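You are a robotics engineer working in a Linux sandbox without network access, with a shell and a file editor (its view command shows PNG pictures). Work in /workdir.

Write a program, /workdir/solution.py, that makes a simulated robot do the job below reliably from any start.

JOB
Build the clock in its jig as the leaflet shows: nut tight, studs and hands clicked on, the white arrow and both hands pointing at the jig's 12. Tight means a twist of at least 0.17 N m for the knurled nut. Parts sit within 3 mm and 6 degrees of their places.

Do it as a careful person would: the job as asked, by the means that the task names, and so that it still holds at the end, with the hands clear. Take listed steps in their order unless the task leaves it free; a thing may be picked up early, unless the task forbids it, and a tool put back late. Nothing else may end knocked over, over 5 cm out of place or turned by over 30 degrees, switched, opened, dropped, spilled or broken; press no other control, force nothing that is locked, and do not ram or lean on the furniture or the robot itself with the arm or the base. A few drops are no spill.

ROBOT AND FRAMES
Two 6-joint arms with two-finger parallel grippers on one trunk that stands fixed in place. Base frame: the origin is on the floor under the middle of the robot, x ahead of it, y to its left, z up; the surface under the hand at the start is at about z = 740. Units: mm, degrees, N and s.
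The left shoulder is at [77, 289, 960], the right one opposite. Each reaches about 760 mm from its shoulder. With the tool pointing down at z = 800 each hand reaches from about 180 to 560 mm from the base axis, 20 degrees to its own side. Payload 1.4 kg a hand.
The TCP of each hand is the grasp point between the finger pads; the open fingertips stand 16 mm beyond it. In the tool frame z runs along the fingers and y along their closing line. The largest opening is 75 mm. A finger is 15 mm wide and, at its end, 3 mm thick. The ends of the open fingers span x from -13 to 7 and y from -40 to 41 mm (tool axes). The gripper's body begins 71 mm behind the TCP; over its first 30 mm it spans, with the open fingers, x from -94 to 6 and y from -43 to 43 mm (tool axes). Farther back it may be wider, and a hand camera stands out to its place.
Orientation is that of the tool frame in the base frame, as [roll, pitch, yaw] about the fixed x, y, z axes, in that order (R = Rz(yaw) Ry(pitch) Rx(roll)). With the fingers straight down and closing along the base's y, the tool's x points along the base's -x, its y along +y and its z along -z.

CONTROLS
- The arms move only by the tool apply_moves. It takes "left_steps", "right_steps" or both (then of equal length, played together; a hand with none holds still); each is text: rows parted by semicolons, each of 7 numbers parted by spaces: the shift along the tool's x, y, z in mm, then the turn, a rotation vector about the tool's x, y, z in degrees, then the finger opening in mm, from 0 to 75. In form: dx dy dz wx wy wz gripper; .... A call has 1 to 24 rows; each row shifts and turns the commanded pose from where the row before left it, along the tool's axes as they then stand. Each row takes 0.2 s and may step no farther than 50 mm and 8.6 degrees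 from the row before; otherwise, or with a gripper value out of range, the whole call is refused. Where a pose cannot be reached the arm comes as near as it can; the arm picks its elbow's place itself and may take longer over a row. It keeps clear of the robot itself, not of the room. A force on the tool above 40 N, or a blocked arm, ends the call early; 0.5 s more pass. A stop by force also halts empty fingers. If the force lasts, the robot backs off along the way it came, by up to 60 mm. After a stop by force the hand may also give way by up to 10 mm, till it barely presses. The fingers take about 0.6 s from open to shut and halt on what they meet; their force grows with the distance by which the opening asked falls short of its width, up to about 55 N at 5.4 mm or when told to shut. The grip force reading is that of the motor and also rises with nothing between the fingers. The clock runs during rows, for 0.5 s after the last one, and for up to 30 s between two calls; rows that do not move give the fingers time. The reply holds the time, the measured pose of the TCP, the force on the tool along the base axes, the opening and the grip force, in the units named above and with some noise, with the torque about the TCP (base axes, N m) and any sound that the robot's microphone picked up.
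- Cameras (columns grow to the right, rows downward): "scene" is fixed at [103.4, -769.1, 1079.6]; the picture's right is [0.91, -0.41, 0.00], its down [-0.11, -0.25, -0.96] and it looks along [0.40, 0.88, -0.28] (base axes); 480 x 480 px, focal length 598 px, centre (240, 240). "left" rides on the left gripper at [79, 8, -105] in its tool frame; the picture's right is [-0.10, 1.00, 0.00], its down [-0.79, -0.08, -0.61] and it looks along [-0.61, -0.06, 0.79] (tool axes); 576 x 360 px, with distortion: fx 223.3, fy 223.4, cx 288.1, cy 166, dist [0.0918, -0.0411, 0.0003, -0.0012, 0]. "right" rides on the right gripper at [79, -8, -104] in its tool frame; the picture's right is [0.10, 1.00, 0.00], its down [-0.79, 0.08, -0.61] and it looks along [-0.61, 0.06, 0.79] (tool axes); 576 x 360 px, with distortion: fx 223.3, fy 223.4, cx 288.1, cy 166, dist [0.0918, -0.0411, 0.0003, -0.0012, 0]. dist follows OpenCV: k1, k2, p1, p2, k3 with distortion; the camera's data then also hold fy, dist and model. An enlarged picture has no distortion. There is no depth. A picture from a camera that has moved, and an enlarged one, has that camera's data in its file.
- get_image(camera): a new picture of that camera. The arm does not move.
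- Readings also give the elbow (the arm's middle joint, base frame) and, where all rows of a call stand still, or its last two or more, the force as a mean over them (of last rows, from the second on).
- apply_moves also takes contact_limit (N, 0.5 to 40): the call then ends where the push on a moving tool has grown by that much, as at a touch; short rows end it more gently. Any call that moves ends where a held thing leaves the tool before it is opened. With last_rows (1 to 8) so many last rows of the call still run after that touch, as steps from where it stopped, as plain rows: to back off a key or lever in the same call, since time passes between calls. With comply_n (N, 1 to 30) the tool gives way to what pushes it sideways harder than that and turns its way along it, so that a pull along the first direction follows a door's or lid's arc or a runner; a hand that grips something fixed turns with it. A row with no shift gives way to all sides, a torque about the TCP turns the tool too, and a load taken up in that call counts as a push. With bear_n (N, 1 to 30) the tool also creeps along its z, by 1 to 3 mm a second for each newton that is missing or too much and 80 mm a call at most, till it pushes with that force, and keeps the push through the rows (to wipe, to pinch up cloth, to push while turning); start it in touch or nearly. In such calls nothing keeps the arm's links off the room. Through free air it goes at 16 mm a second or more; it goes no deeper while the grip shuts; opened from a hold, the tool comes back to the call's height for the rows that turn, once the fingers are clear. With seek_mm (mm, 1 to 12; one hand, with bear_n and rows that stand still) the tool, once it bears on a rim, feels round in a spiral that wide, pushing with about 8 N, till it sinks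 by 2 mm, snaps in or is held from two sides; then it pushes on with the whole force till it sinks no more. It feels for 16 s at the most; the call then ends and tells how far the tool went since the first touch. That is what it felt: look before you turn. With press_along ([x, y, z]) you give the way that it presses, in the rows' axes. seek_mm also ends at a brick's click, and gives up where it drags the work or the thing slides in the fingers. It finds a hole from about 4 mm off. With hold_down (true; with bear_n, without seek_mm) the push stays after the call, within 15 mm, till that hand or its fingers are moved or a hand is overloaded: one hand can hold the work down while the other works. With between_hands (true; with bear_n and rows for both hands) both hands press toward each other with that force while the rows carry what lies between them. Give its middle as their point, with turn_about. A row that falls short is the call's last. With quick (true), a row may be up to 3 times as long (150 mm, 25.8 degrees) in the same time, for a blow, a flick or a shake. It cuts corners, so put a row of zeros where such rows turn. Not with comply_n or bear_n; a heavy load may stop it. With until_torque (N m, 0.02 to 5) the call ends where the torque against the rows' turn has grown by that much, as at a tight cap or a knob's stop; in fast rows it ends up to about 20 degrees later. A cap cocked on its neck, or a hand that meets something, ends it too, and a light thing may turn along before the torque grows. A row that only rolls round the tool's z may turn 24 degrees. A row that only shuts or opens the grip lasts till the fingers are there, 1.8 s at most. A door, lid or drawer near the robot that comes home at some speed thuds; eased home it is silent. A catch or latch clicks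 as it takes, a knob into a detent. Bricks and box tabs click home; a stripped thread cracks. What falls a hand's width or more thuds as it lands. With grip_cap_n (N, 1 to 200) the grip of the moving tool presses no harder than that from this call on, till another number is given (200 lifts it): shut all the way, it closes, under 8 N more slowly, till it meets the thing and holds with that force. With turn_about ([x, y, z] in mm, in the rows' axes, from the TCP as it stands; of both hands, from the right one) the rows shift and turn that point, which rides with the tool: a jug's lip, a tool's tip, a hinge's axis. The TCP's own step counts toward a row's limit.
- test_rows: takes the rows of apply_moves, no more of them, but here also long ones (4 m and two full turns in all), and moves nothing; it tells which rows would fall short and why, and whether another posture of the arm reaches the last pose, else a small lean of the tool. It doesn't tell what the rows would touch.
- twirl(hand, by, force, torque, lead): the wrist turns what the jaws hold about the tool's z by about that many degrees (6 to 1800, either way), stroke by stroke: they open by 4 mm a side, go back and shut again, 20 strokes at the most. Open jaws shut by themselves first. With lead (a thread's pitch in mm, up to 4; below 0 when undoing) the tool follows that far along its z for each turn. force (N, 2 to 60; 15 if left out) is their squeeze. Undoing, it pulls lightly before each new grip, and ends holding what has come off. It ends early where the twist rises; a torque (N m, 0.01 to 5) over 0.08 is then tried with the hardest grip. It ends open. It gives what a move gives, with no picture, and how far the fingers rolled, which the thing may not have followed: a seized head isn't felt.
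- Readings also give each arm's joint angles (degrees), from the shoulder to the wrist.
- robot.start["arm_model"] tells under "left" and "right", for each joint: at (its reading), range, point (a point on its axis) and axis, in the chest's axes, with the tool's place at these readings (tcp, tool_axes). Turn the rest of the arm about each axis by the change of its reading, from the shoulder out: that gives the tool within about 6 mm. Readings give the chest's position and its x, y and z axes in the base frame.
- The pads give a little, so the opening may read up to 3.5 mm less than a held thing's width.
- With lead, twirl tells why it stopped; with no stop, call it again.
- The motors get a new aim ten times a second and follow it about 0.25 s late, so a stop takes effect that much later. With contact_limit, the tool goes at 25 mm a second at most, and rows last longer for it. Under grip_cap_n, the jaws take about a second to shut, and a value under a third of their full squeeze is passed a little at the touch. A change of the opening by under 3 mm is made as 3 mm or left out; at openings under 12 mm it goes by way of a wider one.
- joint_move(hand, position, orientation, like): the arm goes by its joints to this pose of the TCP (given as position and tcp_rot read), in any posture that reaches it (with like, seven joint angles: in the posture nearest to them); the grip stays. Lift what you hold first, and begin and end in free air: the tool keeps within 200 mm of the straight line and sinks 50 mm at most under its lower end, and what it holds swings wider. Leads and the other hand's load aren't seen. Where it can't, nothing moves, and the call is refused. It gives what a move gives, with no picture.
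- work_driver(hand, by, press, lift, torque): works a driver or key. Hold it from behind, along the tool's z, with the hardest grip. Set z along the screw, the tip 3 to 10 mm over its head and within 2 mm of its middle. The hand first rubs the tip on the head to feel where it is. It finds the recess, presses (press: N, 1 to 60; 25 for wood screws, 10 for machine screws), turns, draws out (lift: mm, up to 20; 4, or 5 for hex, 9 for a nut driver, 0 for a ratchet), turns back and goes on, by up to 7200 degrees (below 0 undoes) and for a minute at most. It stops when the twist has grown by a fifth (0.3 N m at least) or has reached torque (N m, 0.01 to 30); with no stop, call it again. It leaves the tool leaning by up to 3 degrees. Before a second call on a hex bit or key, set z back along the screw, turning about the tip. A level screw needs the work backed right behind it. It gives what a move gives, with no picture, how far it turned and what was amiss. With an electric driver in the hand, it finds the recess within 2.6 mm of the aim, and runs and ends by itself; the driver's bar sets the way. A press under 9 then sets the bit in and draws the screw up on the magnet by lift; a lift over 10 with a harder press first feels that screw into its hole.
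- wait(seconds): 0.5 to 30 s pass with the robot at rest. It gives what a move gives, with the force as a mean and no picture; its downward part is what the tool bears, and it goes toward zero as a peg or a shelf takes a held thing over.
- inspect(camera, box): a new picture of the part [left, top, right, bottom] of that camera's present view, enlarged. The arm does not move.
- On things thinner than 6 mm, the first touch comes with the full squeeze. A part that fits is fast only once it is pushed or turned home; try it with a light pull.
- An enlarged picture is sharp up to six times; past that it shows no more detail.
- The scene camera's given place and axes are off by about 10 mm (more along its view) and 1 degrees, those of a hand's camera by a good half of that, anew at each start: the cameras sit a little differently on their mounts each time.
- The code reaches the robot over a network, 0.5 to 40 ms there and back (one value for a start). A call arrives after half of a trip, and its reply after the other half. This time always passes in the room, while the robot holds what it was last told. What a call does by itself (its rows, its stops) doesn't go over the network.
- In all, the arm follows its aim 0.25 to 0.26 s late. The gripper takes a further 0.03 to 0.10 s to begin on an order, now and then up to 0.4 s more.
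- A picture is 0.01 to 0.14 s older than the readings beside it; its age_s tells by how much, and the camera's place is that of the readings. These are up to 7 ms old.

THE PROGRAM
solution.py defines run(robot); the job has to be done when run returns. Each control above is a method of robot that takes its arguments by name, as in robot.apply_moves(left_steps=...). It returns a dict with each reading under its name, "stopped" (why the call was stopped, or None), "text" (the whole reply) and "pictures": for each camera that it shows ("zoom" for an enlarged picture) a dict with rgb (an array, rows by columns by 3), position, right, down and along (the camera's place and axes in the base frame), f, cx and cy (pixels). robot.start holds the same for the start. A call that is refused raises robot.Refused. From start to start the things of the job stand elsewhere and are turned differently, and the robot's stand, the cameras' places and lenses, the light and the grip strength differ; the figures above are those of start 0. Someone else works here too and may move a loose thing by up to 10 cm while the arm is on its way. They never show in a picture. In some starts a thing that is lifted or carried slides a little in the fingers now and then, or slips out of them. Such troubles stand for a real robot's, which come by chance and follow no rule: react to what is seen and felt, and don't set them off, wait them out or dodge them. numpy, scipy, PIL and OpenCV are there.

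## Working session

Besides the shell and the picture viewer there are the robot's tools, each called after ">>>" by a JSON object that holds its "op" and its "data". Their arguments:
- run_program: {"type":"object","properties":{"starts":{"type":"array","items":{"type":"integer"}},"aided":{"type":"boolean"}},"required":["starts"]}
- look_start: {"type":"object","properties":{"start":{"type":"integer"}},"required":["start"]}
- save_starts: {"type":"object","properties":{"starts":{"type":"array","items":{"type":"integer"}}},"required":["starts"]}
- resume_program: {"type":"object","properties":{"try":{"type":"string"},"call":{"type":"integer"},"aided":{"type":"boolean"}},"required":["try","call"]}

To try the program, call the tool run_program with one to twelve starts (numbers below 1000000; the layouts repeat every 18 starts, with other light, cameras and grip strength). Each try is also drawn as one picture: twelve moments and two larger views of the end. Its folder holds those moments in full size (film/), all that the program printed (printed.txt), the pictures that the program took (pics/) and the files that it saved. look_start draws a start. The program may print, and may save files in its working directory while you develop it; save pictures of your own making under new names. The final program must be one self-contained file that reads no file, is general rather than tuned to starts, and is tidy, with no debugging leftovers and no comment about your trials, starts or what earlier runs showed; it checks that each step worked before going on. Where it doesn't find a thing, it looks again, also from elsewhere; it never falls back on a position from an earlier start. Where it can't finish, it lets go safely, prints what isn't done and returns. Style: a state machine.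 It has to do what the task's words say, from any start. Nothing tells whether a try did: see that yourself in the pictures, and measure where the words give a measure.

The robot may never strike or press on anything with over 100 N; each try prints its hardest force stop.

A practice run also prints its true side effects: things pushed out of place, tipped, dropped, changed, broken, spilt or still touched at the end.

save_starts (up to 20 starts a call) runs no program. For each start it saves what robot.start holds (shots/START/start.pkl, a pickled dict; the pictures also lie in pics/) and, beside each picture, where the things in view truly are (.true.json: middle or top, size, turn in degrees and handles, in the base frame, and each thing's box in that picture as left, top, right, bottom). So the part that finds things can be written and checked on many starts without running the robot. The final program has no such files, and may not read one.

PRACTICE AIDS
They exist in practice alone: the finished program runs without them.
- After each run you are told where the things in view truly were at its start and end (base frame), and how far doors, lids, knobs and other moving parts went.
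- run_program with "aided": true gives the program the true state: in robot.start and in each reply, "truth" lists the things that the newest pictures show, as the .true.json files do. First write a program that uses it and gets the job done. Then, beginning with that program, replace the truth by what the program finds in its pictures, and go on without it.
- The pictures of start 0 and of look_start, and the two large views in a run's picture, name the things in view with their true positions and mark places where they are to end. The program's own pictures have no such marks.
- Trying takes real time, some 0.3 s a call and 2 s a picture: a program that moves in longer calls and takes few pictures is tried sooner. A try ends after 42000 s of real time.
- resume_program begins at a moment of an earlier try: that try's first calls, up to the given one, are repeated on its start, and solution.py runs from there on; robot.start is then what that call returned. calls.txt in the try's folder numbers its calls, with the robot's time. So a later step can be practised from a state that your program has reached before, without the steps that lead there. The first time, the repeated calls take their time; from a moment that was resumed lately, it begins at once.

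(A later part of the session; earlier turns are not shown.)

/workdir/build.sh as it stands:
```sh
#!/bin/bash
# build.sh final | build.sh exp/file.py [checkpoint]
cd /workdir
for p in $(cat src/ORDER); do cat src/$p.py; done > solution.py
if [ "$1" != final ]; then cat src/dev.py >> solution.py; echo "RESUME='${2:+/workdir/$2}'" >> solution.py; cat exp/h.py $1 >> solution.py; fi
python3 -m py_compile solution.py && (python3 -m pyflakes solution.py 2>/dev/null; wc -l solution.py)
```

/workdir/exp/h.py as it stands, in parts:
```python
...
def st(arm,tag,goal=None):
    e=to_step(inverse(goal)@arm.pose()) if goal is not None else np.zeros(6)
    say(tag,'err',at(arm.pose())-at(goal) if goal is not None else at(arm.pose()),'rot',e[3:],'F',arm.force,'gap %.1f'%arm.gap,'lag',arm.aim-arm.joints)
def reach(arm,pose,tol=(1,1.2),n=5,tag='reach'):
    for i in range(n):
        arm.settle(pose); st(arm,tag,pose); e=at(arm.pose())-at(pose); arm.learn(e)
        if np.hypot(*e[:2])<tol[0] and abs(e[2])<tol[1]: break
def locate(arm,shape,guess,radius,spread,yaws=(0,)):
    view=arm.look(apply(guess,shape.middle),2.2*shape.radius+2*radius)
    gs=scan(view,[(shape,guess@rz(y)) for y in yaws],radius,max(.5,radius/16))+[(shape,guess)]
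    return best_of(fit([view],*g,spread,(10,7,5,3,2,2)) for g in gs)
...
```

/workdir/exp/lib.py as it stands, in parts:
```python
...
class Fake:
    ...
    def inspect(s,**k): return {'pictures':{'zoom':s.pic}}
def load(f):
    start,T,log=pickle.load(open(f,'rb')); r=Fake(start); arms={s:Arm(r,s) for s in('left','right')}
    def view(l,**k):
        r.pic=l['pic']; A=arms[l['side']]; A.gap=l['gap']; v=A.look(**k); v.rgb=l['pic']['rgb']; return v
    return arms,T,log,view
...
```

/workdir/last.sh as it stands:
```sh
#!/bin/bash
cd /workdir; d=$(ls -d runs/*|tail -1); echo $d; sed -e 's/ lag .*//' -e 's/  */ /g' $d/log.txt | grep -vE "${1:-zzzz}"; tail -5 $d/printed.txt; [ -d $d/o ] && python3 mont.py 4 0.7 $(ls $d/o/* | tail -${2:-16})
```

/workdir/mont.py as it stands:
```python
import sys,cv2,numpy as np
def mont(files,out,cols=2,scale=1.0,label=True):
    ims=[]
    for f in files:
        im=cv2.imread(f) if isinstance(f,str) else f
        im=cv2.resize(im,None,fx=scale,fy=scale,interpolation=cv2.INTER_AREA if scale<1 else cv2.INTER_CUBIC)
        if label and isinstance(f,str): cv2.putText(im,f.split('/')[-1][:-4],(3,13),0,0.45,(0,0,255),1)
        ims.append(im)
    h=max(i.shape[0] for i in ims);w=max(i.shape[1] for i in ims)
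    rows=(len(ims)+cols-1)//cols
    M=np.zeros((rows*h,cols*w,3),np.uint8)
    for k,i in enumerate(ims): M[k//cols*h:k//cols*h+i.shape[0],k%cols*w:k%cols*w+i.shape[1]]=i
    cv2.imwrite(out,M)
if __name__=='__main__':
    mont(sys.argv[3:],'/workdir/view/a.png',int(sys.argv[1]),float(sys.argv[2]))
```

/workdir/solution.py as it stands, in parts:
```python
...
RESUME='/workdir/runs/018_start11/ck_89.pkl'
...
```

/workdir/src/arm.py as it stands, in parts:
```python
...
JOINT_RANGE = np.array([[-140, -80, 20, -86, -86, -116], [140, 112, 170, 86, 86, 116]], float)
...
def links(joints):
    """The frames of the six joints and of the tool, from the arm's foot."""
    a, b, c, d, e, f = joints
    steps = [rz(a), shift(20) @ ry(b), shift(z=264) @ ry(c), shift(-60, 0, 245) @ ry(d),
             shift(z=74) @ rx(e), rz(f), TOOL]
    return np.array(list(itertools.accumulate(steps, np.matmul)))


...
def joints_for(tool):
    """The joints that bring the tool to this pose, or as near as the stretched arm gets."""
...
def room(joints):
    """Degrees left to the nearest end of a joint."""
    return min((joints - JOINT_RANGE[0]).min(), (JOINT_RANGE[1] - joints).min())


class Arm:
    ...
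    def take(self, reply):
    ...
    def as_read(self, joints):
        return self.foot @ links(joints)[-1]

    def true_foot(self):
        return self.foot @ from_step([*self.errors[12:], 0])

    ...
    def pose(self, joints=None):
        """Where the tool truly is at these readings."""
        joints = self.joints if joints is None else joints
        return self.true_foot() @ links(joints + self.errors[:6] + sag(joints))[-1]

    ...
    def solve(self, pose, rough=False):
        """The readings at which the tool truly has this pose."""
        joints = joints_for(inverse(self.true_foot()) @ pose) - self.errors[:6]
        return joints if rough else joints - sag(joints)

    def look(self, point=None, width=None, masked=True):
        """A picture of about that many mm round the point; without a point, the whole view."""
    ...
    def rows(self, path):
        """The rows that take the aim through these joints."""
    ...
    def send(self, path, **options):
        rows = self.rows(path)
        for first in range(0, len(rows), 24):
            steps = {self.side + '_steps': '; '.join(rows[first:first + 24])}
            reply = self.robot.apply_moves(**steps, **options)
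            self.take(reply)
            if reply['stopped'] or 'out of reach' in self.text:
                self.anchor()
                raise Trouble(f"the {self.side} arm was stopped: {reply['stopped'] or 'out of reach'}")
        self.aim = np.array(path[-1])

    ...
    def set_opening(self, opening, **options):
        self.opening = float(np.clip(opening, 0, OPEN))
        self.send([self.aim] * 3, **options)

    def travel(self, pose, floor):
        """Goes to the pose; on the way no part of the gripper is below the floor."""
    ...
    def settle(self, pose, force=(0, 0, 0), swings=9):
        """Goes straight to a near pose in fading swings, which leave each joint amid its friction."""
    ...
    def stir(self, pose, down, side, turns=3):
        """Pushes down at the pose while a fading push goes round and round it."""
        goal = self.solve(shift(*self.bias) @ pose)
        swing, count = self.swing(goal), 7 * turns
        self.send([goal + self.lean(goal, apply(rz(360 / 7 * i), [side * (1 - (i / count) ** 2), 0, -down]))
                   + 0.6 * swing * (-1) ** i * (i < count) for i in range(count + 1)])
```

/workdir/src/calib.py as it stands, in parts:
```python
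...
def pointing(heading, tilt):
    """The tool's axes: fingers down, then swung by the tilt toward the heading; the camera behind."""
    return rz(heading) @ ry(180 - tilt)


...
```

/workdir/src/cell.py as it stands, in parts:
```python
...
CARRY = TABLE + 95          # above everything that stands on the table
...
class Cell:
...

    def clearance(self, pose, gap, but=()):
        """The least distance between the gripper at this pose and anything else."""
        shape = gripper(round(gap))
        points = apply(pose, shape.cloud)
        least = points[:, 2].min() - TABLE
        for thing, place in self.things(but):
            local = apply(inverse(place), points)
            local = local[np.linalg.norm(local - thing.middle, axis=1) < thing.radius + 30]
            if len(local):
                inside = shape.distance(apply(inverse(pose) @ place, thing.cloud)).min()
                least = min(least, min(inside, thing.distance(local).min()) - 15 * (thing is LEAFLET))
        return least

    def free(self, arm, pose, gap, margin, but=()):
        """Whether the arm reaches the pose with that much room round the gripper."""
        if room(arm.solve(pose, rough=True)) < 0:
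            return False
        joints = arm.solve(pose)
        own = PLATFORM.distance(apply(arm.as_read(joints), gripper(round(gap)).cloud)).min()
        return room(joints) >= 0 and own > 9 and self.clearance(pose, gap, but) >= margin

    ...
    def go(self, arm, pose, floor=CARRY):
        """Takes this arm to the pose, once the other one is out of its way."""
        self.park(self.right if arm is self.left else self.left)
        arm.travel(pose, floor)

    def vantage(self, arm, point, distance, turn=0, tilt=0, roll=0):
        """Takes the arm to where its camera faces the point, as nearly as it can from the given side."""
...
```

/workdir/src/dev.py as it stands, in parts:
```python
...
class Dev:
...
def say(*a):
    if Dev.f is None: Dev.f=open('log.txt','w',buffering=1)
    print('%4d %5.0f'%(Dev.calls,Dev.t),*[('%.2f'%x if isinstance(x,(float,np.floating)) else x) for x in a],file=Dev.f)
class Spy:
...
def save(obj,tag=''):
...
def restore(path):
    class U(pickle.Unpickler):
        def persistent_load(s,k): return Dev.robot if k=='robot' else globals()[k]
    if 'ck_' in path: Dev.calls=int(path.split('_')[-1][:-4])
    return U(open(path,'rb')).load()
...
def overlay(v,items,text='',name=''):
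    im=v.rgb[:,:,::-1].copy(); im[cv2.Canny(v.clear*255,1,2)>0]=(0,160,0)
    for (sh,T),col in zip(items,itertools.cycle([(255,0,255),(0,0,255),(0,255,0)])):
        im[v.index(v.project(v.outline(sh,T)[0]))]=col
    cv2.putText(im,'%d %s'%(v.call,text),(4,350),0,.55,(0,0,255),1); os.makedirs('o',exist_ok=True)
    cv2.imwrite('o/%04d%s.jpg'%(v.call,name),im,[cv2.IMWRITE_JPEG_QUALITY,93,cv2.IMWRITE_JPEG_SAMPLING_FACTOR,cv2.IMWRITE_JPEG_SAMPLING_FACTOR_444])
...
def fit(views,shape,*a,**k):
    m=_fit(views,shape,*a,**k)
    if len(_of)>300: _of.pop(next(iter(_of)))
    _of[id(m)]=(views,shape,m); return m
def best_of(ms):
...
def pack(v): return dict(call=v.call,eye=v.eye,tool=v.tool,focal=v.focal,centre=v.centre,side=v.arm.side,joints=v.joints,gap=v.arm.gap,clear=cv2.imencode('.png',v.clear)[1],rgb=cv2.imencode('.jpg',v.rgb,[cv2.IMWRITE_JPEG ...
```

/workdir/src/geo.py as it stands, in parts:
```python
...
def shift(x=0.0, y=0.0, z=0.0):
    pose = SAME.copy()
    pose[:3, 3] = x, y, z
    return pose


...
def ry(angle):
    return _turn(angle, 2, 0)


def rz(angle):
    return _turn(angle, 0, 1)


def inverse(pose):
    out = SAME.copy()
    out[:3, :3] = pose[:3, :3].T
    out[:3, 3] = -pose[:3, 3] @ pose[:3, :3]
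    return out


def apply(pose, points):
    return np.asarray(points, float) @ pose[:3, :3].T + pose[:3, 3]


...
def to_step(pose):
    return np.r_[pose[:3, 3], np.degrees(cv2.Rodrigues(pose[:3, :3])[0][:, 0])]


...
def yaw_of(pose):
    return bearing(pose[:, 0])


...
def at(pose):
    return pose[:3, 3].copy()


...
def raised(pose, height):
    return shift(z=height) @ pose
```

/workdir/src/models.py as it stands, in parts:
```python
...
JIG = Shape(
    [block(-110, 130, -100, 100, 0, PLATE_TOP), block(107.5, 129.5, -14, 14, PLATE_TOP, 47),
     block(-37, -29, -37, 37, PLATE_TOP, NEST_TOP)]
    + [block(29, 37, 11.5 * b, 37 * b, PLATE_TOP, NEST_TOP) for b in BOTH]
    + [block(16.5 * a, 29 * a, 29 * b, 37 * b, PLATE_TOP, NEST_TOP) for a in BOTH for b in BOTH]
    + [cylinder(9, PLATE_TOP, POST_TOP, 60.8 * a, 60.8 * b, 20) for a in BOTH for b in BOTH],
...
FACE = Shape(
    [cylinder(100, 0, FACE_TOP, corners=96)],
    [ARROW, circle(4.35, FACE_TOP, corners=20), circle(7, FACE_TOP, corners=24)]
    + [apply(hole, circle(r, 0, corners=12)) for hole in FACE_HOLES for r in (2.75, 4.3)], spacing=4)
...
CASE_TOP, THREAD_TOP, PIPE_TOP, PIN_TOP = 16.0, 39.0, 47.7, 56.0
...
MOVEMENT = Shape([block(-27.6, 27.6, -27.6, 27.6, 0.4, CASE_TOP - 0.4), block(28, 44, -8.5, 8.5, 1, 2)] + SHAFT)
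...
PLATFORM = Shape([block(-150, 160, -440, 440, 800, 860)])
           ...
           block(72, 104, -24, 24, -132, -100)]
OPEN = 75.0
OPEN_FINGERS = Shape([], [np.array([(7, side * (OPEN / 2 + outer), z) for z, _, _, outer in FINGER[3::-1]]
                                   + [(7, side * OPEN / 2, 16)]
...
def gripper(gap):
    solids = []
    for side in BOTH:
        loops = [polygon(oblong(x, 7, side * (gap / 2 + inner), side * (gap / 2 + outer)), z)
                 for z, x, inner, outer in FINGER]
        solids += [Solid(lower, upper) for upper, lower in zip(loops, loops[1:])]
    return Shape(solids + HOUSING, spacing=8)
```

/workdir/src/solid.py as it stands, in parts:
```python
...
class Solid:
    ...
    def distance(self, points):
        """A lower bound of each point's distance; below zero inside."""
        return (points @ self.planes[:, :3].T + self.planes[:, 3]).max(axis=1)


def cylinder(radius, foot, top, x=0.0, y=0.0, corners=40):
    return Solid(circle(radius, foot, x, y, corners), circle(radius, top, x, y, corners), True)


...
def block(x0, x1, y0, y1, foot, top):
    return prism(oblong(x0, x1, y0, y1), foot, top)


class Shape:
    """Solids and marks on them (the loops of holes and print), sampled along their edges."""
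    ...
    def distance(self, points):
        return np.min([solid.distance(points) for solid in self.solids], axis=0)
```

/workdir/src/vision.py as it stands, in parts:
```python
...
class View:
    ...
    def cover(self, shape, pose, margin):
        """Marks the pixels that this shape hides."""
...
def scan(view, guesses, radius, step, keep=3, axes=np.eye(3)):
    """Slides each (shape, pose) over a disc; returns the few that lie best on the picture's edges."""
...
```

```bash
cd /workdir; python3 - <<'E'
import pickle
s=pickle.load(open('/workdir/shots/11/start.pkl','rb'))
print(str(s['arm_model']['left'])[:1200])
E
cat > exp/f5.py <<'E'
def rim(h,p,side): return rz(h)@shift(-96,0,3)@ry(90+p)@rz(90*side)
def run(robot):
    r=Spy(robot); cell=restore(RESUME); L,R=cell.arms; jig=cell.places['jig']; face=cell.places['face']
    for h in range(-60,10,5): say(h,[(p,int(room(L.solve(shift(*at(face))@rim(h,p,-1))))) for p in (11,15,20) if cell.free(L,shift(*at(face))@rim(h,p,-1),20,0,['face'])])
    for h in range(-100,-40,5): say(h,[(p,int(room(L.solve(T)))) for p in (3,5,7,9,11) for T in [shift(*at(jig))@shift(z=61)@rz(h)@ry(p)@rim(0,0,-1)] if cell.free(L,T,12,0,['face'])])
    L.opening=20
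    g=shift(*at(face))@rim(-15,13,-1); cell.go(L,raised(g@shift(z=-45),60)); 
    reach(L,g@shift(z=-45),n=1); overlay(L.look(),[(FACE,face)]); r.get_image(camera='scene')
    L.settle(raised(g@shift(z=-45),120))
    T=shift(*at(jig))@shift(z=130)@rz(-65)@ry(7)@rim(0,0,-1); L.travel(T,CARRY); say(L.joints)
    W=L.true_foot()@links(L.joints+L.errors[:6]); vs=[]
    for p,h,t in (((450,-200,900),90,50),((250,-120,950),60,45),((520,-90,1020),100,50)):
        R.travel(shift(*p)@pointing(h,t),CARRY); v=R.look(at(W[4]),330); vs.append(pack(v))
        overlay(v,[(gripper(20),L.pose()),(Shape([cylinder(30,0,74)],spacing=5),W[3])])
    pickle.dump((vs,W),open('wrist.pkl','wb'))
    Dev.calls+=0; cv2.imwrite('o/9.jpg',r.inspect(camera='scene',box=[0,100,300,300])['pictures']['zoom']['rgb'][:,:,::-1])
E
./build.sh exp/f5.py runs/016_start11/ck_127.pkl
```

```text
{'at': [44.3, 17.17, 0.0, 88.01, 73.69, 90.53, 44.16], 'range': [[-148.0, 173.0], [-88.0, 118.0], [0.0, 0.0], [2.0, 175.0], [-88.0, 88.0], [2.0, 178.0], [-118.0, 118.0]], 'point': [[60.0, 300.0, -40.9], [74.3, 286.0, 0.0], [74.3, 286.0, 0.0], [130.1, 231.6, 252.2], [310.6, 55.5, 246.0], [339.9, 26.9, 172.8], [312.3, 54.2, 136.7]], 'axis': [[0.0, 0.0, -1.0], [0.6984, 0.7157, 0.0], [0.0, 0.0, 0.0], [0.6984, 0.7157, 0.0], [0.6984, 0.7157, 0.0], [0.7155, -0.6983, 0.0196], [-0.0205, 0.0071, 0.9998]], 'slides': [False, False, False, False, False, False, False], 'tcp': [271.0, 53.4, 4.8], 'tool_axes': [[-0.9998, 0.0024, -0.0205], [0.0025, 1.0, -0.0071], [0.0205, -0.0071, -0.9998]]}
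992 solution.py
```

>>> {"op": "resume_program", "data": {"try": "016_start11", "call": 127}}

```text
start 11: the program crashed; ended at 317 s after 22 calls; force stops 0; side effects: none; picture: runs/020_start11/film.png
truly, at the start (base frame, mm): clock jig middle [418.0, 140.0, 764.0], turned -90.0 degrees; clock movement middle [440.0, -55.0, 777.0], turned -9.0 degrees; rubber gasket middle [313.0, -276.0, 759.0], turned -89.0 degrees; poured clock face middle [369.0, 503.0, 782.0], turned -93.0 degrees; brass washer middle [248.0, -278.0, 758.0], turned -89.0 degrees; knurled nut middle [415.0, -147.0, 754.0], turned -13.0 degrees; quarter stud middle [200.0, -62.0, 757.0], turned -65.0 degrees; hour stud middle [272.0, -133.0, 759.0], turned -89.0 degrees; hour stud middle [317.0, -176.0, 759.0], turned -89.0 degrees; quarter stud middle [193.0, -254.0, 748.0], turned 29.0 degrees; hour stud middle [290.0, -27.0, 746.0], turned 146.0 degrees; hour stud middle [192.0, 46.0, 746.0], turned 169.0 degrees; quarter stud middle [273.0, -177.0, 759.0], turned -89.0 degrees; hour stud middle [318.0, -220.0, 759.0], turned -89.0 degrees; hour stud middle [274.0, 19.0, 746.0], turned -139.0 degrees; quarter stud middle [316.0, -132.0, 759.0], turned -89.0 degrees
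truly, at the end (base frame, mm): clock jig middle [418.0, 140.0, 764.0], turned -90.0 degrees; clock movement middle [417.0, 139.0, 790.0], turned -90.0 degrees; rubber gasket middle [409.0, 139.0, 780.0], turned -5.0 degrees; poured clock face middle [369.0, 503.0, 782.0], turned -93.0 degrees; brass washer middle [248.0, -278.0, 758.0], turned -89.0 degrees; knurled nut middle [415.0, -147.0, 754.0], turned -13.0 degrees; quarter stud middle [200.0, -62.0, 757.0], turned -65.0 degrees; hour stud middle [272.0, -133.0, 759.0], turned -89.0 degrees; hour stud middle [317.0, -176.0, 759.0], turned -89.0 degrees; hour stud middle [290.0, -27.0, 746.0], turned 146.0 degrees; hour stud middle [192.0, 46.0, 746.0], turned 169.0 degrees; quarter stud middle [273.0, -177.0, 759.0], turned -89.0 degrees; hour stud middle [318.0, -220.0, 759.0], turned -89.0 degrees; hour stud middle [274.0, 19.0, 746.0], turned -139.0 degrees; quarter stud middle [316.0, -132.0, 759.0], turned -89.0 degrees; hour stud middle [266.0, -30.0, 746.0], turned -39.0 degrees
Traceback (most recent call last):
  File "solution.py", line 989, in run
    R.travel(shift(*p)@pointing(h,t),CARRY); v=R.look(at(W[4]),330); vs.append(pack(v))
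    ~~~~~~~~^^^^^^^^^^^^^^^^^^^^^^^^^^^^^^^
  File "solution.py", line 632, in travel
    self.send(list(np.clip(path, *JOINT_RANGE)) + [goal, goal])
    ~~~~~~~~~^^^^^^^^^^^^^^^^^^^^^^^^^^^^^^^^^^^^^^^^^^^^^^^^^^
  File "solution.py", line 591, in send
    raise Trouble(f"the {self.side} arm was stopped: {reply['stopped'] or 'out of reach'}")
<run_path>.Trouble: the right arm was stopped: out of reach
```

```bash
cd /workdir; ./last.sh; python3 mont.py 3 1 runs/020_start11/o/*
```

```text
runs/020_start11
 127 0 -60 []
 127 0 -55 []
 127 0 -50 []
 127 0 -45 []
 127 0 -40 [(20, 1)]
 127 0 -35 [(15, 2), (20, 11)]
 127 0 -30 [(11, 3), (15, 12), (20, 18)]
 127 0 -25 [(11, 10), (15, 13), (20, 16)]
 127 0 -20 [(11, 8), (15, 11), (20, 15)]
 127 0 -15 [(11, 6), (15, 9), (20, 14)]
 127 0 -10 [(11, 4), (15, 8), (20, 13)]
 127 0 -5 []
 127 0 0 []
 127 0 5 []
 127 0 -100 []
 127 0 -95 []
 127 0 -90 [(11, 0)]
 127 0 -85 [(7, 1), (9, 7), (11, 9)]
 127 0 -80 [(5, 3), (7, 4), (9, 5), (11, 6)]
 127 0 -75 [(5, 0), (7, 1), (9, 3), (11, 4)]
 127 0 -70 [(7, 0), (9, 1), (11, 3)]
 127 0 -65 [(7, 0), (9, 2), (11, 4)]
 127 0 -60 [(5, 2), (7, 3), (9, 5), (11, 7)]
 127 0 -55 [(9, 5), (11, 10)]
 127 0 -50 []
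 127 0 -45 []
 132 280 reach err [-0.2 -1.61 -0.43] rot [-0.09 -0.1 -0.17] F [ 1.5 -2.3 -0.3] gap 21.7
 139 297 [ 21.96 25.47 140.18 -16.35 84.77 -29. ]
 148 316 >> apply_moves right hand out of reach, approached as far as the arm can: row 1 (row 1: joint 4 at its end (1 is at the shoulder); short by 9.0 mm and 2.0 degrees)
    self.send(list(np.clip(path, *JOINT_RANGE)) + [goal, goal])
    ~~~~~~~~~^^^^^^^^^^^^^^^^^^^^^^^^^^^^^^^^^^^^^^^^^^^^^^^^^^
  File "solution.py", line 591, in send
    raise Trouble(f"the {self.side} arm was stopped: {reply['stopped'] or 'out of reach'}")
<run_path>.Trouble: the right arm was stopped: out of reach
```

View /workdir/view/a.png

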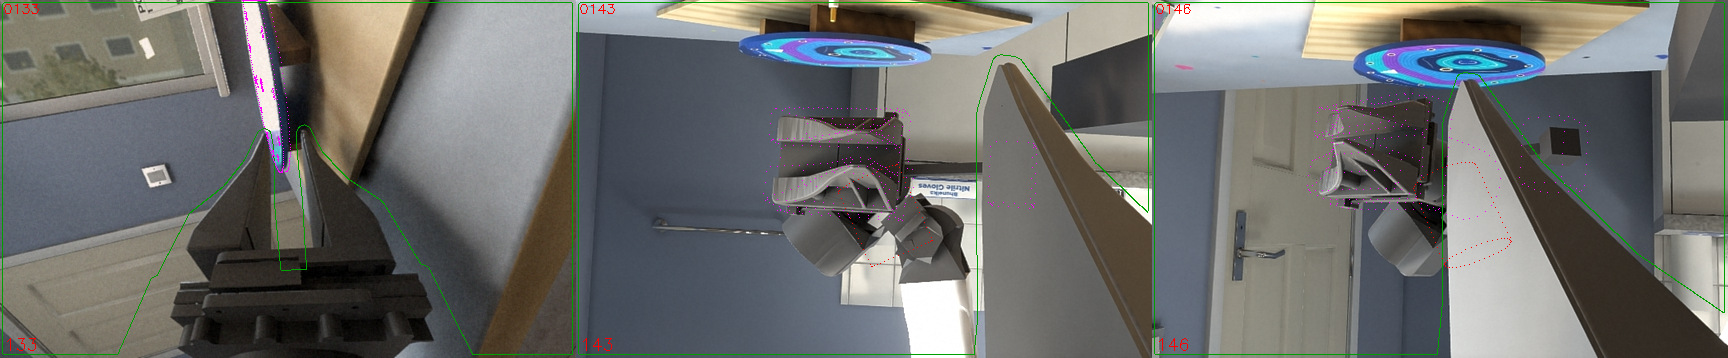

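```bash
cd /workdir; python3 - <<'E'
s=open('/workdir/src/arm.py').read()
s=s.replace("        rows = self.rows(path)\n","        path = np.clip(path, JOINT_RANGE[0] - 1.5, JOINT_RANGE[1] + 1.5)\n        rows = self.rows(path)\n").replace("self.send(list(np.clip(path, *JOINT_RANGE)) + [goal, goal])","self.send(path + [goal, goal])")
open('/workdir/src/arm.py','w').write(s)
E
cat > exp/f5.py <<'E'
def rim(h,p,side): return rz(h)@shift(-96,0,3)@ry(90+p)@rz(90*side)
def run(robot):
    r=Spy(robot); cell=restore(RESUME); L,R=cell.arms; jig=cell.places['jig']; face=cell.places['face']
    cell.vantage(R,at(raised(cell.mv,40)),400,30,20)
    v=R.look(at(raised(cell.mv,20)),240); v.cover(MOVEMENT,cell.mv,3); jr=best_of([fit([v],JIG,jig,[3,3,3,.5,.5,.5])]).pose
    mv=locate(R,MOVEMENT,jr@inverse(jig)@raised(cell.mv,1),2,(1,1,.3,.1,.1,1)).pose
    def watch(tag,held):
        g=L.pose()@held; v=R.look(at(g),170); v.cover(gripper(6),L.pose(),4)
        m=best_of(fit([v],*x,[5,5,5,3,3,3],(12,10,8,6,4,3,2,2)) for x in scan(v,[(FACE,g)],12,2)+[(FACE,g)])
        new=inverse(L.pose())@m.pose; say(tag,'face rel shaft',at(m.pose)-at(mv),'slip',to_step(inverse(held)@new)); return new
    L.opening=20
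    g=shift(*at(face))@rim(-25,13,-1); L.travel(raised(g@shift(z=-40),60),CARRY)
    reach(L,g@shift(z=-40),(2,2),n=3); reach(L,g,(2,2),n=2); overlay(L.look(at(g),60),[(FACE,face)])
    L.set_opening(0,grip_cap_n=200); st(L,'shut',g); overlay(L.look(at(g),60),[])
    held=inverse(shift(*at(face))@rim(-25,0,-1))@face
    L.settle(raised(g,130),swings=1); L.send([L.aim]*3); st(L,'lifted',raised(g,130)); overlay(L.look(at(L.pose()),100),[(FACE,L.pose()@held)])
    top=shift(*at(mv))@shift(z=PIN_TOP)@rz(-80)@ry(6)@rim(0,0,-1)
    L.travel(raised(top,70),CARRY); reach(L,raised(top,25),n=2); held=watch('hover',held)
    save((cell,held,mv,top),'hover')
    def at_h(z): return shift(*(at(mv)+[0,0,z]-at(top@held)))@top
    reach(L,at_h(PIN_TOP+8),n=2); held=watch('low',held)
    L.settle(at_h(THREAD_TOP)); st(L,'thread',at_h(THREAD_TOP)); held=watch('thread',held)
    L.settle(at_h(THREAD_TOP-8),(0,0,-2)); st(L,'down',at_h(THREAD_TOP)); held=watch('down',held)
    L.stir(at_h(THREAD_TOP-8),2,2); st(L,'stir',at_h(THREAD_TOP)); held=watch('stir',held)
    save((cell,held,mv,top),'down')
    L.settle(L.pose(),swings=2); L.set_opening(14); held=watch('open',held); f=L.pose()@held
    L.bias[2]=0; L.settle(L.pose()@shift(z=-35),swings=2); st(L,'out'); L.settle(raised(L.pose(),90),swings=1)
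    watch('left',inverse(L.pose())@shift(*at(mv))@shift(z=20)@rz(yaw_of(f))); save((cell,mv,f),'face')
E
./build.sh exp/f5.py runs/016_start11/ck_127.pkl
```

```text
1005 solution.py
```

>>> {"op": "resume_program", "data": {"try": "016_start11", "call": 127}}

```text
start 11: the program crashed; ended at 290 s after 12 calls; force stops 0; side effects: none; picture: runs/021_start11/film.png
truly, at the start (base frame, mm): clock jig middle [418.0, 140.0, 764.0], turned -90.0 degrees; clock movement middle [440.0, -55.0, 777.0], turned -9.0 degrees; rubber gasket middle [313.0, -276.0, 759.0], turned -89.0 degrees; poured clock face middle [369.0, 503.0, 782.0], turned -93.0 degrees; brass washer middle [248.0, -278.0, 758.0], turned -89.0 degrees; knurled nut middle [415.0, -147.0, 754.0], turned -13.0 degrees; quarter stud middle [200.0, -62.0, 757.0], turned -65.0 degrees; hour stud middle [272.0, -133.0, 759.0], turned -89.0 degrees; hour stud middle [317.0, -176.0, 759.0], turned -89.0 degrees; quarter stud middle [193.0, -254.0, 748.0], turned 29.0 degrees; hour stud middle [290.0, -27.0, 746.0], turned 146.0 degrees; hour stud middle [192.0, 46.0, 746.0], turned 169.0 degrees; quarter stud middle [273.0, -177.0, 759.0], turned -89.0 degrees; hour stud middle [318.0, -220.0, 759.0], turned -89.0 degrees; hour stud middle [274.0, 19.0, 746.0], turned -139.0 degrees; quarter stud middle [316.0, -132.0, 759.0], turned -89.0 degrees
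truly, at the end (base frame, mm): clock jig middle [418.0, 140.0, 764.0], turned -90.0 degrees; clock movement middle [417.0, 139.0, 790.0], turned -90.0 degrees; rubber gasket middle [409.0, 139.0, 780.0], turned -5.0 degrees; poured clock face middle [369.0, 503.0, 782.0], turned -93.0 degrees; brass washer middle [248.0, -278.0, 758.0], turned -89.0 degrees; knurled nut middle [415.0, -147.0, 754.0], turned -13.0 degrees; quarter stud middle [200.0, -62.0, 757.0], turned -65.0 degrees; hour stud middle [272.0, -133.0, 759.0], turned -89.0 degrees; hour stud middle [317.0, -176.0, 759.0], turned -89.0 degrees; hour stud middle [290.0, -27.0, 746.0], turned 146.0 degrees; hour stud middle [192.0, 46.0, 746.0], turned 169.0 degrees; quarter stud middle [273.0, -177.0, 759.0], turned -89.0 degrees; hour stud middle [318.0, -220.0, 759.0], turned -89.0 degrees; hour stud middle [274.0, 19.0, 746.0], turned -139.0 degrees; quarter stud middle [316.0, -132.0, 759.0], turned -89.0 degrees; hour stud middle [266.0, -30.0, 746.0], turned -39.0 degrees
Traceback (most recent call last):
  File "solution.py", line 990, in run
    reach(L,g@shift(z=-40),(2,2),n=3); reach(L,g,(2,2),n=2); overlay(L.look(at(g),60),[(FACE,face)])
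                                       ~~~~~^^^^^^^^^^^^^^^
  File "solution.py", line 931, in reach
    arm.settle(pose); st(arm,tag,pose); e=at(arm.pose())-at(pose); arm.learn(e)
    ~~~~~~~~~~^^^^^^
  File "solution.py", line 648, in settle
    self.send([start + (goal - start) * min(1, (i + lead + 1) / (lead + 1))
    ~~~~~~~~~^^^^^^^^^^^^^^^^^^^^^^^^^^^^^^^^^^^^^^^^^^^^^^^^^^^^^^^^^^^^^^
  File "solution.py", line 592, in send
    raise Trouble(f"the {self.side} arm was stopped: {reply['stopped'] or 'out of reach'}")
<run_path>.Trouble: the left arm was stopped: stopped in row 8 (left hand): the arm was blocked; the commanded pose is now the measured one
```

```bash
cd /workdir; ./last.sh
```

```text
runs/021_start11
 133 277 see run JIG 0.71/0.73 [397.7 148.2 739. ] yaw 0.8 lean 0.4
 134 277 see locate MOVEMENT 0.61/1.00 [397.7 147. 760.2] yaw 0.6 lean 0.4
 137 287 reach err [ 0.3 -0.41 -0.9 ] rot [-0.13 -0.11 0.17] F [ 0.7 -0.7 -0.5] gap 21.7
 138 289 >> apply_moves the left forearm leant on something, up to 15 N | stops so far: 1 | stopped in row 8 (left hand): the arm was blocked; the commanded pose is now the measured one
 139 290 >> joint_move stops so far: 1
               + swing * (-1) ** i * min(1, 1 - i / swings) for i in range(-lead, swings + 1)])
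               ^^^^^^^^^^^^^^^^^^^^^^^^^^^^^^^^^^^^^^^^^^^^^^^^^^^^^^^^^^^^^^^^^^^^^^^^^^^^^^^^
  File "solution.py", line 592, in send
    raise Trouble(f"the {self.side} arm was stopped: {reply['stopped'] or 'out of reach'}")
<run_path>.Trouble: the left arm was stopped: stopped in row 8 (left hand): the arm was blocked; the commanded pose is now the measured one
```

```bash
cd /workdir; ls runs/021_start11/film; python3 - <<'E'
exec(open('/workdir/exp/lib.py').read())
foot=shift(60,300,960)
def rim(h,p,side): return rz(h)@shift(-96,0,3)@ry(90+p)@rz(90*side)
for d in (-40,0):
    T=shift(351,513,779)@rim(-25,13,-1)@shift(z=d); q=joints_for(inverse(foot)@T); print(q,(foot@links(q))[:,:3,3], at(T@shift(88,0,-116)))
E
```

```text
00_261s.png
01_261s.png
02_261s.png
03_276s.png
04_276s.png
05_276s.png
06_276s.png
07_276s.png
08_276s.png
09_290s.png
10_290s.png
11_290s.png
[83.9  69.17 80.95 84.41 67.19 56.7 ] [[  60.    300.    960.  ]
 [  62.12  319.89  960.  ]
 [  88.32  565.23 1053.89]
 [ 106.81  738.32  871.35]
 [ 100.41  678.4   828.41]
 [ 100.41  678.4   828.41]
 [ 228.67  570.04  791.  ]] [ 89.04 538.05 817.09]
[78.18 66.14 88.15 70.35 71.57 46.15] [[  60.    300.    960.  ]
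 [  64.1   319.58  960.  ]
 [ 113.55  555.9  1066.79]
 [ 146.38  712.83  872.06]
 [ 135.73  661.93  819.41]
 [ 135.73  661.93  819.41]
 [ 263.99  553.57  782.  ]] [124.37 521.58 808.09]
```

View /workdir/runs/021_start11/film.png

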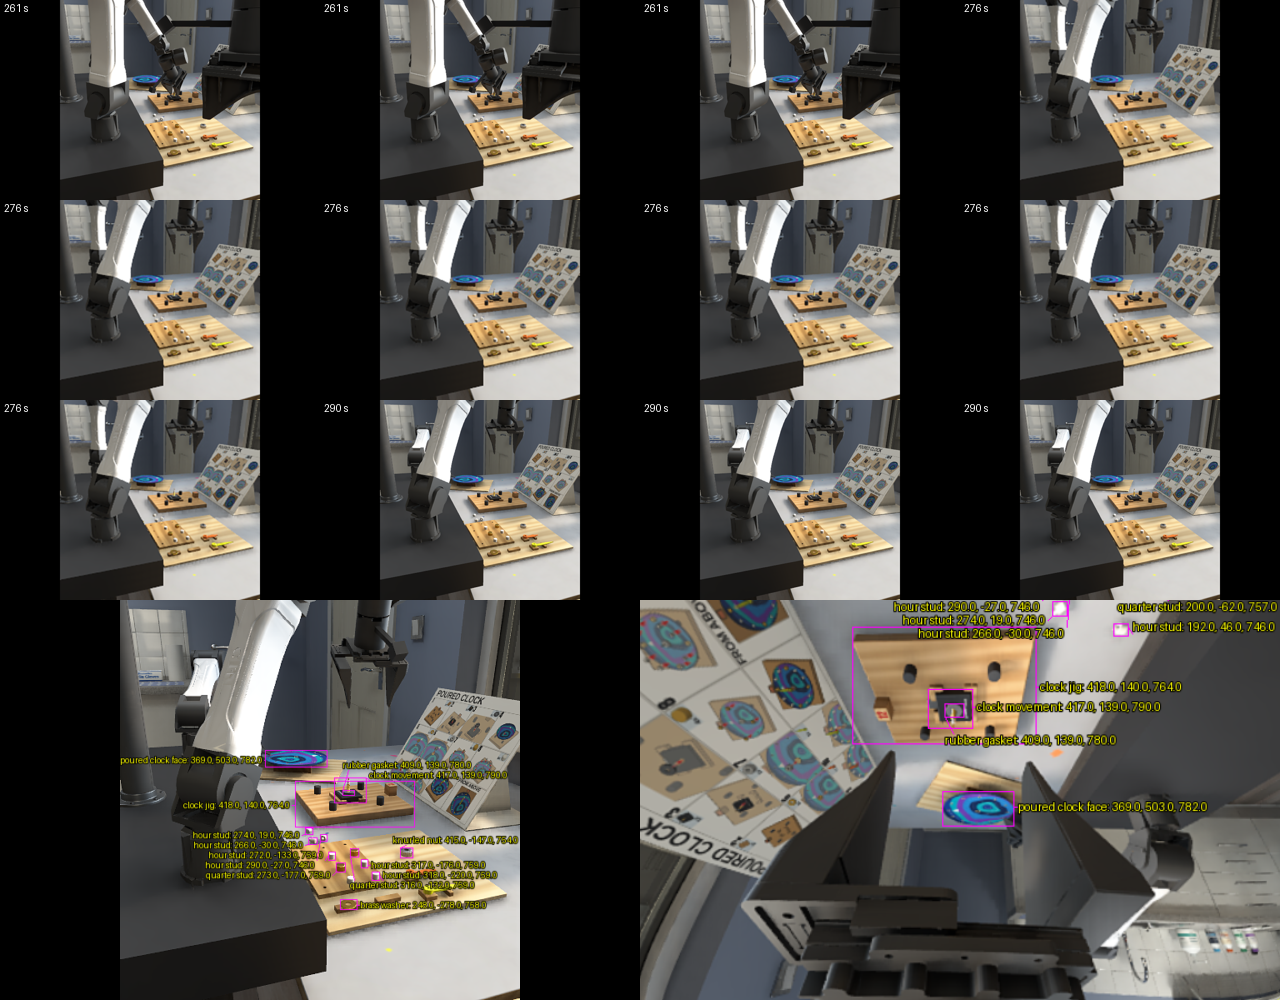

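```bash
cd /workdir
python3 - <<'E'
s=open('/workdir/src/models.py').read()
s=s.replace("OPEN = 75.0\n","WRIST = Shape([block(-90, 30, -30, 30, 43, 105), block(-32, 32, -45, 45, -32, 43)], spacing=15)\nOPEN = 75.0\n")
open('/workdir/src/models.py','w').write(s)
s=open('/workdir/src/cell.py').read()
s=s.replace('''    def clearance(self, pose, gap, but=()):
        """The least distance between the gripper at this pose and anything else."""
        shape = gripper(round(gap))
''','''    def clearance(self, shape, pose, but=()):
        """The least distance between this shape and anything else."""
''')
s=s.replace('''        return room(joints) >= 0 and own > 9 and self.clearance(pose, gap, but) >= margin''','''        wrist = links(joints)[3]
        return (room(joints) >= 0 and min(own, PLATFORM.distance(apply(arm.foot @ wrist, WRIST.cloud)).min()) > 9
                and self.clearance(gripper(round(gap)), pose, but) >= margin
                and self.clearance(WRIST, arm.true_foot() @ links(joints + arm.errors[:6])[3]) >= 12)''')
open('/workdir/src/cell.py','w').write(s)
s=open('/workdir/exp/f5.py').read()
s=s.replace("    g=shift(*at(face))@rim(-25,13,-1);","""    hp=[(p,h) for p in (12,14,16,18,20) for h in range(-60,10,2) if all(cell.free(L,shift(*at(face))@rim(h,p,-1)@shift(z=-d),20,0,['face']) for d in (0,35))]; say(hp); p,h=hp[0]
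    hq=[(p,h) for p in (4,5,6,7,8) for h in range(-100,-40,2) if cell.free(L,shift(*at(mv))@shift(z=33)@rz(h)@ry(p)@rim(0,0,-1),12,0,['face'])]; say(hq)
    g=shift(*at(face))@rim(h,p,-1);""").replace("rim(-25,0,-1)","rim(h,0,-1)").replace("rz(-80)@ry(6)","rz(hq[0][1])@ry(hq[0][0])").replace("z=-40","z=-35")
open('/workdir/exp/f5.py','w').write(s)
E
./build.sh exp/f5.py runs/016_start11/ck_127.pkl
```

```text
1010 solution.py
```

>>> {"op": "resume_program", "data": {"try": "016_start11", "call": 127}}

```text
start 11: the program crashed; ended at 306 s after 19 calls; force stops 0; side effects: none; picture: runs/022_start11/film.png
truly, at the start (base frame, mm): clock jig middle [418.0, 140.0, 764.0], turned -90.0 degrees; clock movement middle [440.0, -55.0, 777.0], turned -9.0 degrees; rubber gasket middle [313.0, -276.0, 759.0], turned -89.0 degrees; poured clock face middle [369.0, 503.0, 782.0], turned -93.0 degrees; brass washer middle [248.0, -278.0, 758.0], turned -89.0 degrees; knurled nut middle [415.0, -147.0, 754.0], turned -13.0 degrees; quarter stud middle [200.0, -62.0, 757.0], turned -65.0 degrees; hour stud middle [272.0, -133.0, 759.0], turned -89.0 degrees; hour stud middle [317.0, -176.0, 759.0], turned -89.0 degrees; quarter stud middle [193.0, -254.0, 748.0], turned 29.0 degrees; hour stud middle [290.0, -27.0, 746.0], turned 146.0 degrees; hour stud middle [192.0, 46.0, 746.0], turned 169.0 degrees; quarter stud middle [273.0, -177.0, 759.0], turned -89.0 degrees; hour stud middle [318.0, -220.0, 759.0], turned -89.0 degrees; hour stud middle [274.0, 19.0, 746.0], turned -139.0 degrees; quarter stud middle [316.0, -132.0, 759.0], turned -89.0 degrees
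truly, at the end (base frame, mm): clock jig middle [418.0, 140.0, 764.0], turned -90.0 degrees; clock movement middle [417.0, 139.0, 790.0], turned -90.0 degrees; rubber gasket middle [409.0, 139.0, 780.0], turned -5.0 degrees; poured clock face middle [388.0, 490.0, 782.0], turned -96.0 degrees; brass washer middle [248.0, -278.0, 758.0], turned -89.0 degrees; knurled nut middle [415.0, -147.0, 754.0], turned -13.0 degrees; quarter stud middle [200.0, -62.0, 757.0], turned -65.0 degrees; hour stud middle [272.0, -133.0, 759.0], turned -89.0 degrees; hour stud middle [317.0, -176.0, 759.0], turned -89.0 degrees; hour stud middle [290.0, -27.0, 746.0], turned 146.0 degrees; hour stud middle [192.0, 46.0, 746.0], turned 169.0 degrees; quarter stud middle [273.0, -177.0, 759.0], turned -89.0 degrees; hour stud middle [318.0, -220.0, 759.0], turned -89.0 degrees; hour stud middle [274.0, 19.0, 746.0], turned -139.0 degrees; quarter stud middle [316.0, -132.0, 759.0], turned -89.0 degrees; hour stud middle [266.0, -30.0, 746.0], turned -39.0 degrees
Traceback (most recent call last):
  File "solution.py", line 998, in run
    L.settle(raised(g,130),swings=1); L.send([L.aim]*3); st(L,'lifted',raised(g,130)); overlay(L.look(at(L.pose()),100),[(FACE,L.pose()@held)])
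    ~~~~~~~~^^^^^^^^^^^^^^^^^^^^^^^^
  File "solution.py", line 649, in settle
    self.send([start + (goal - start) * min(1, (i + lead + 1) / (lead + 1))
    ~~~~~~~~~^^^^^^^^^^^^^^^^^^^^^^^^^^^^^^^^^^^^^^^^^^^^^^^^^^^^^^^^^^^^^^
  File "solution.py", line 593, in send
    raise Trouble(f"the {self.side} arm was stopped: {reply['stopped'] or 'out of reach'}")
<run_path>.Trouble: the left arm was stopped: stopped in row 10 (left hand): the held thing left the tool; the commanded pose is now the measured one
```

```bash
cd /workdir; ./last.sh
```

```text
runs/022_start11
 133 277 see run JIG 0.71/0.73 [397.8 147.9 739.1] yaw 0.7 lean 0.4
 134 277 see locate MOVEMENT 0.60/1.00 [397.7 146.9 760.3] yaw 0.5 lean 0.4
 134 277 [(14, -16), (14, -14), (14, -12), (14, -10), (16, -24), (16, -22), (16, -20), (16, -18), (16, -16), (16, -14), (16, -12), (16, -10), (18, -32), (18, -30), (18, -28), (18, -26), (18, -24), (18, -22), (18, -20), (18, -18), (18, -16), (18, -14), (18, -12), (18, -10), (20, -34), (20, -32), (20, -30), (20, -28), (20, -26), (20, -24), (20, -22), (20, -20), (20, -18), (20, -16), (20, -14), (20, -12), (20, -10)]
 134 277 [(8, -68)]
 137 287 reach err [-0.77 -1.39 -2.43] rot [-0. 0.02 -0.37] F [0.5 0.9 0. ] gap 21.7
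 138 290 reach err [0.16 0.49 0.96] rot [ 0.08 0.04 -0.06] F [ 1.3 -0.2 0. ] gap 21.7
 139 294 reach err [ 0.94 -1.81 -0.2 ] rot [ 0.06 0.22 -0.44] F [-1.5 1.2 -0.5] gap 21.7
 140 296 reach err [0.16 0.16 0.38] rot [ 0.07 0.07 -0.18] F [-0.1 0.1 -0.1] gap 21.7
 142 298 shut err [ 6.36 4.67 15.93] rot [ 5.32 -2.14 -0.82] F [-0.13 -1.36 2.57] gap 5.9
 145 305 >> apply_moves stopped in row 10 (left hand): the held thing left the tool; the commanded pose is now the measured one
               + swing * (-1) ** i * min(1, 1 - i / swings) for i in range(-lead, swings + 1)])
               ^^^^^^^^^^^^^^^^^^^^^^^^^^^^^^^^^^^^^^^^^^^^^^^^^^^^^^^^^^^^^^^^^^^^^^^^^^^^^^^^
  File "solution.py", line 593, in send
    raise Trouble(f"the {self.side} arm was stopped: {reply['stopped'] or 'out of reach'}")
<run_path>.Trouble: the left arm was stopped: stopped in row 10 (left hand): the held thing left the tool; the commanded pose is now the measured one
```

```bash
cd /workdir; python3 mont.py 2 1 runs/022_start11/o/014* runs/022_start11/film/1[01]*; tail -6 runs/022_start11/calls.txt
```

```text
141 296.3 s inspect
142 297.7 s apply_moves
143 297.7 s inspect
144 303.0 s apply_moves
145 305.4 s apply_moves
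146 306.1 s joint_move
```

View /workdir/view/a.png

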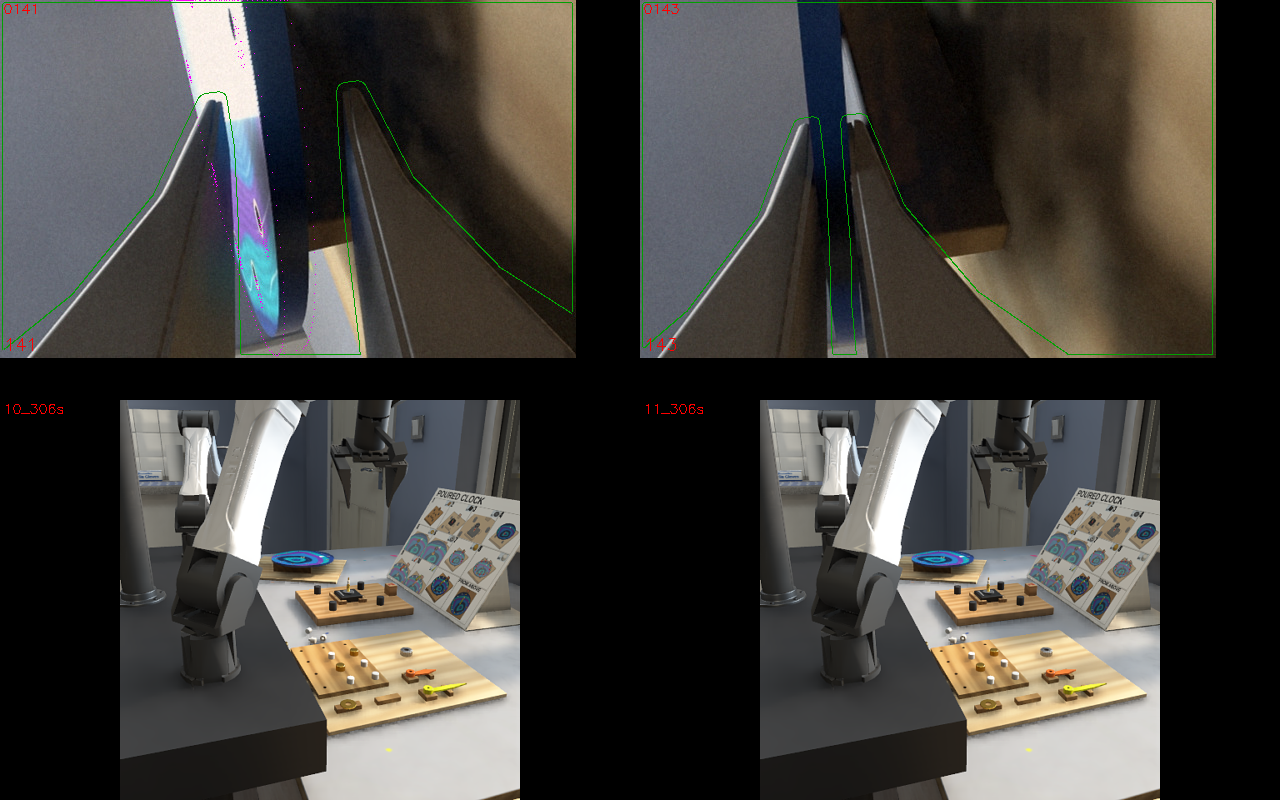

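```bash
cd /workdir; cat > exp/f6.py <<'E'
def rim(h,p,side,d): return rz(h)@shift(-116+d,0,3)@ry(90+p)@rz(90*side)
def line(arm,pose,step=8):
    a=arm.aim; b=arm.solve(shift(*arm.bias)@pose); n=2+int(np.linalg.norm(at(arm.as_read(a))-at(arm.as_read(b)))/step)
    arm.send(list(np.linspace(a,b,n)[1:])+[b,b])
def run(robot):
    r=Spy(robot); cell=restore(RESUME); L,R=cell.arms; jig=cell.places['jig']; face=cell.places['face']
    cell.go(R,shift(330,150,1000)@pointing(70,30))
    def see(g):
        v=R.look(at(g),190); v.cover(gripper(round(L.gap)),L.pose(),4)
        return best_of(fit([v],*x,[8,8,8,5,5,3],(12,10,8,6,4,3,2,2)) for x in scan(v,[(FACE,g)],16,2)+[(FACE,g)]).pose
    fix=face@inverse(see(face))
    def watch(tag,held):
        new=inverse(L.pose())@fix@see(inverse(fix)@L.pose()@held); say(tag,'gap',L.gap,Dev.last.get('left_gripper_force'),'slip',to_step(new@inverse(held0))[3:],at(new),L.force); return new
    L.opening=26; d=32
    g=shift(*at(face))@rim(-14,14,-1,d); L.travel(raised(g@shift(z=-45),60),CARRY)
    reach(L,g@shift(z=-45),(2,2),n=2); line(L,g); st(L,'in',g); save(cell,'in')
    L.set_opening(0,grip_cap_n=200); st(L,'shut',g); say(Dev.last['left_gripper_force'])
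    held=held0=inverse(shift(*at(face))@rim(-14,0,-1,d))@face; held=watch('shut',held)
    line(L,raised(g,55)); held=watch('lift',held)
    for i in range(3): L.take(r.wait(seconds=3)); held=watch('wait',held)
    for i in range(2): line(L,raised(g,70)); line(L,raised(g,55)); held=watch('updown',held)
    for i in range(4): L.settle(raised(g,55)); held=watch('dither',held)
E
./build.sh exp/f6.py runs/016_start11/ck_127.pkl
```

```text
1002 solution.py
```

>>> {"op": "resume_program", "data": {"try": "016_start11", "call": 127}}

```text
start 11: the program ran to its end; ended at 319 s after 34 calls; force stops 0; side effects: ck dial is still touched; picture: runs/023_start11/film.png
truly, at the start (base frame, mm): clock jig middle [418.0, 140.0, 764.0], turned -90.0 degrees; clock movement middle [440.0, -55.0, 777.0], turned -9.0 degrees; rubber gasket middle [313.0, -276.0, 759.0], turned -89.0 degrees; poured clock face middle [369.0, 503.0, 782.0], turned -93.0 degrees; brass washer middle [248.0, -278.0, 758.0], turned -89.0 degrees; knurled nut middle [415.0, -147.0, 754.0], turned -13.0 degrees; quarter stud middle [200.0, -62.0, 757.0], turned -65.0 degrees; hour stud middle [272.0, -133.0, 759.0], turned -89.0 degrees; hour stud middle [317.0, -176.0, 759.0], turned -89.0 degrees; quarter stud middle [193.0, -254.0, 748.0], turned 29.0 degrees; hour stud middle [290.0, -27.0, 746.0], turned 146.0 degrees; hour stud middle [192.0, 46.0, 746.0], turned 169.0 degrees; quarter stud middle [273.0, -177.0, 759.0], turned -89.0 degrees; hour stud middle [318.0, -220.0, 759.0], turned -89.0 degrees; hour stud middle [274.0, 19.0, 746.0], turned -139.0 degrees; quarter stud middle [316.0, -132.0, 759.0], turned -89.0 degrees
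truly, at the end (base frame, mm): clock jig middle [418.0, 140.0, 764.0], turned -90.0 degrees; clock movement middle [417.0, 139.0, 790.0], turned -90.0 degrees; rubber gasket middle [409.0, 139.0, 780.0], turned -5.0 degrees; poured clock face middle [366.0, 506.0, 804.0], turned -93.0 degrees; brass washer middle [248.0, -278.0, 758.0], turned -89.0 degrees; knurled nut middle [415.0, -147.0, 754.0], turned -13.0 degrees; hour stud middle [272.0, -133.0, 759.0], turned -89.0 degrees; hour stud middle [317.0, -176.0, 759.0], turned -89.0 degrees; hour stud middle [290.0, -27.0, 746.0], turned 146.0 degrees; quarter stud middle [273.0, -177.0, 759.0], turned -89.0 degrees; hour stud middle [318.0, -220.0, 759.0], turned -89.0 degrees; hour stud middle [274.0, 19.0, 746.0], turned -139.0 degrees; quarter stud middle [316.0, -132.0, 759.0], turned -89.0 degrees; hour stud middle [266.0, -30.0, 746.0], turned -39.0 degrees; hour stud middle [274.0, -221.0, 759.0], turned -89.0 degrees; hour hand middle [399.0, -229.0, 761.0], turned -89.0 degrees
```

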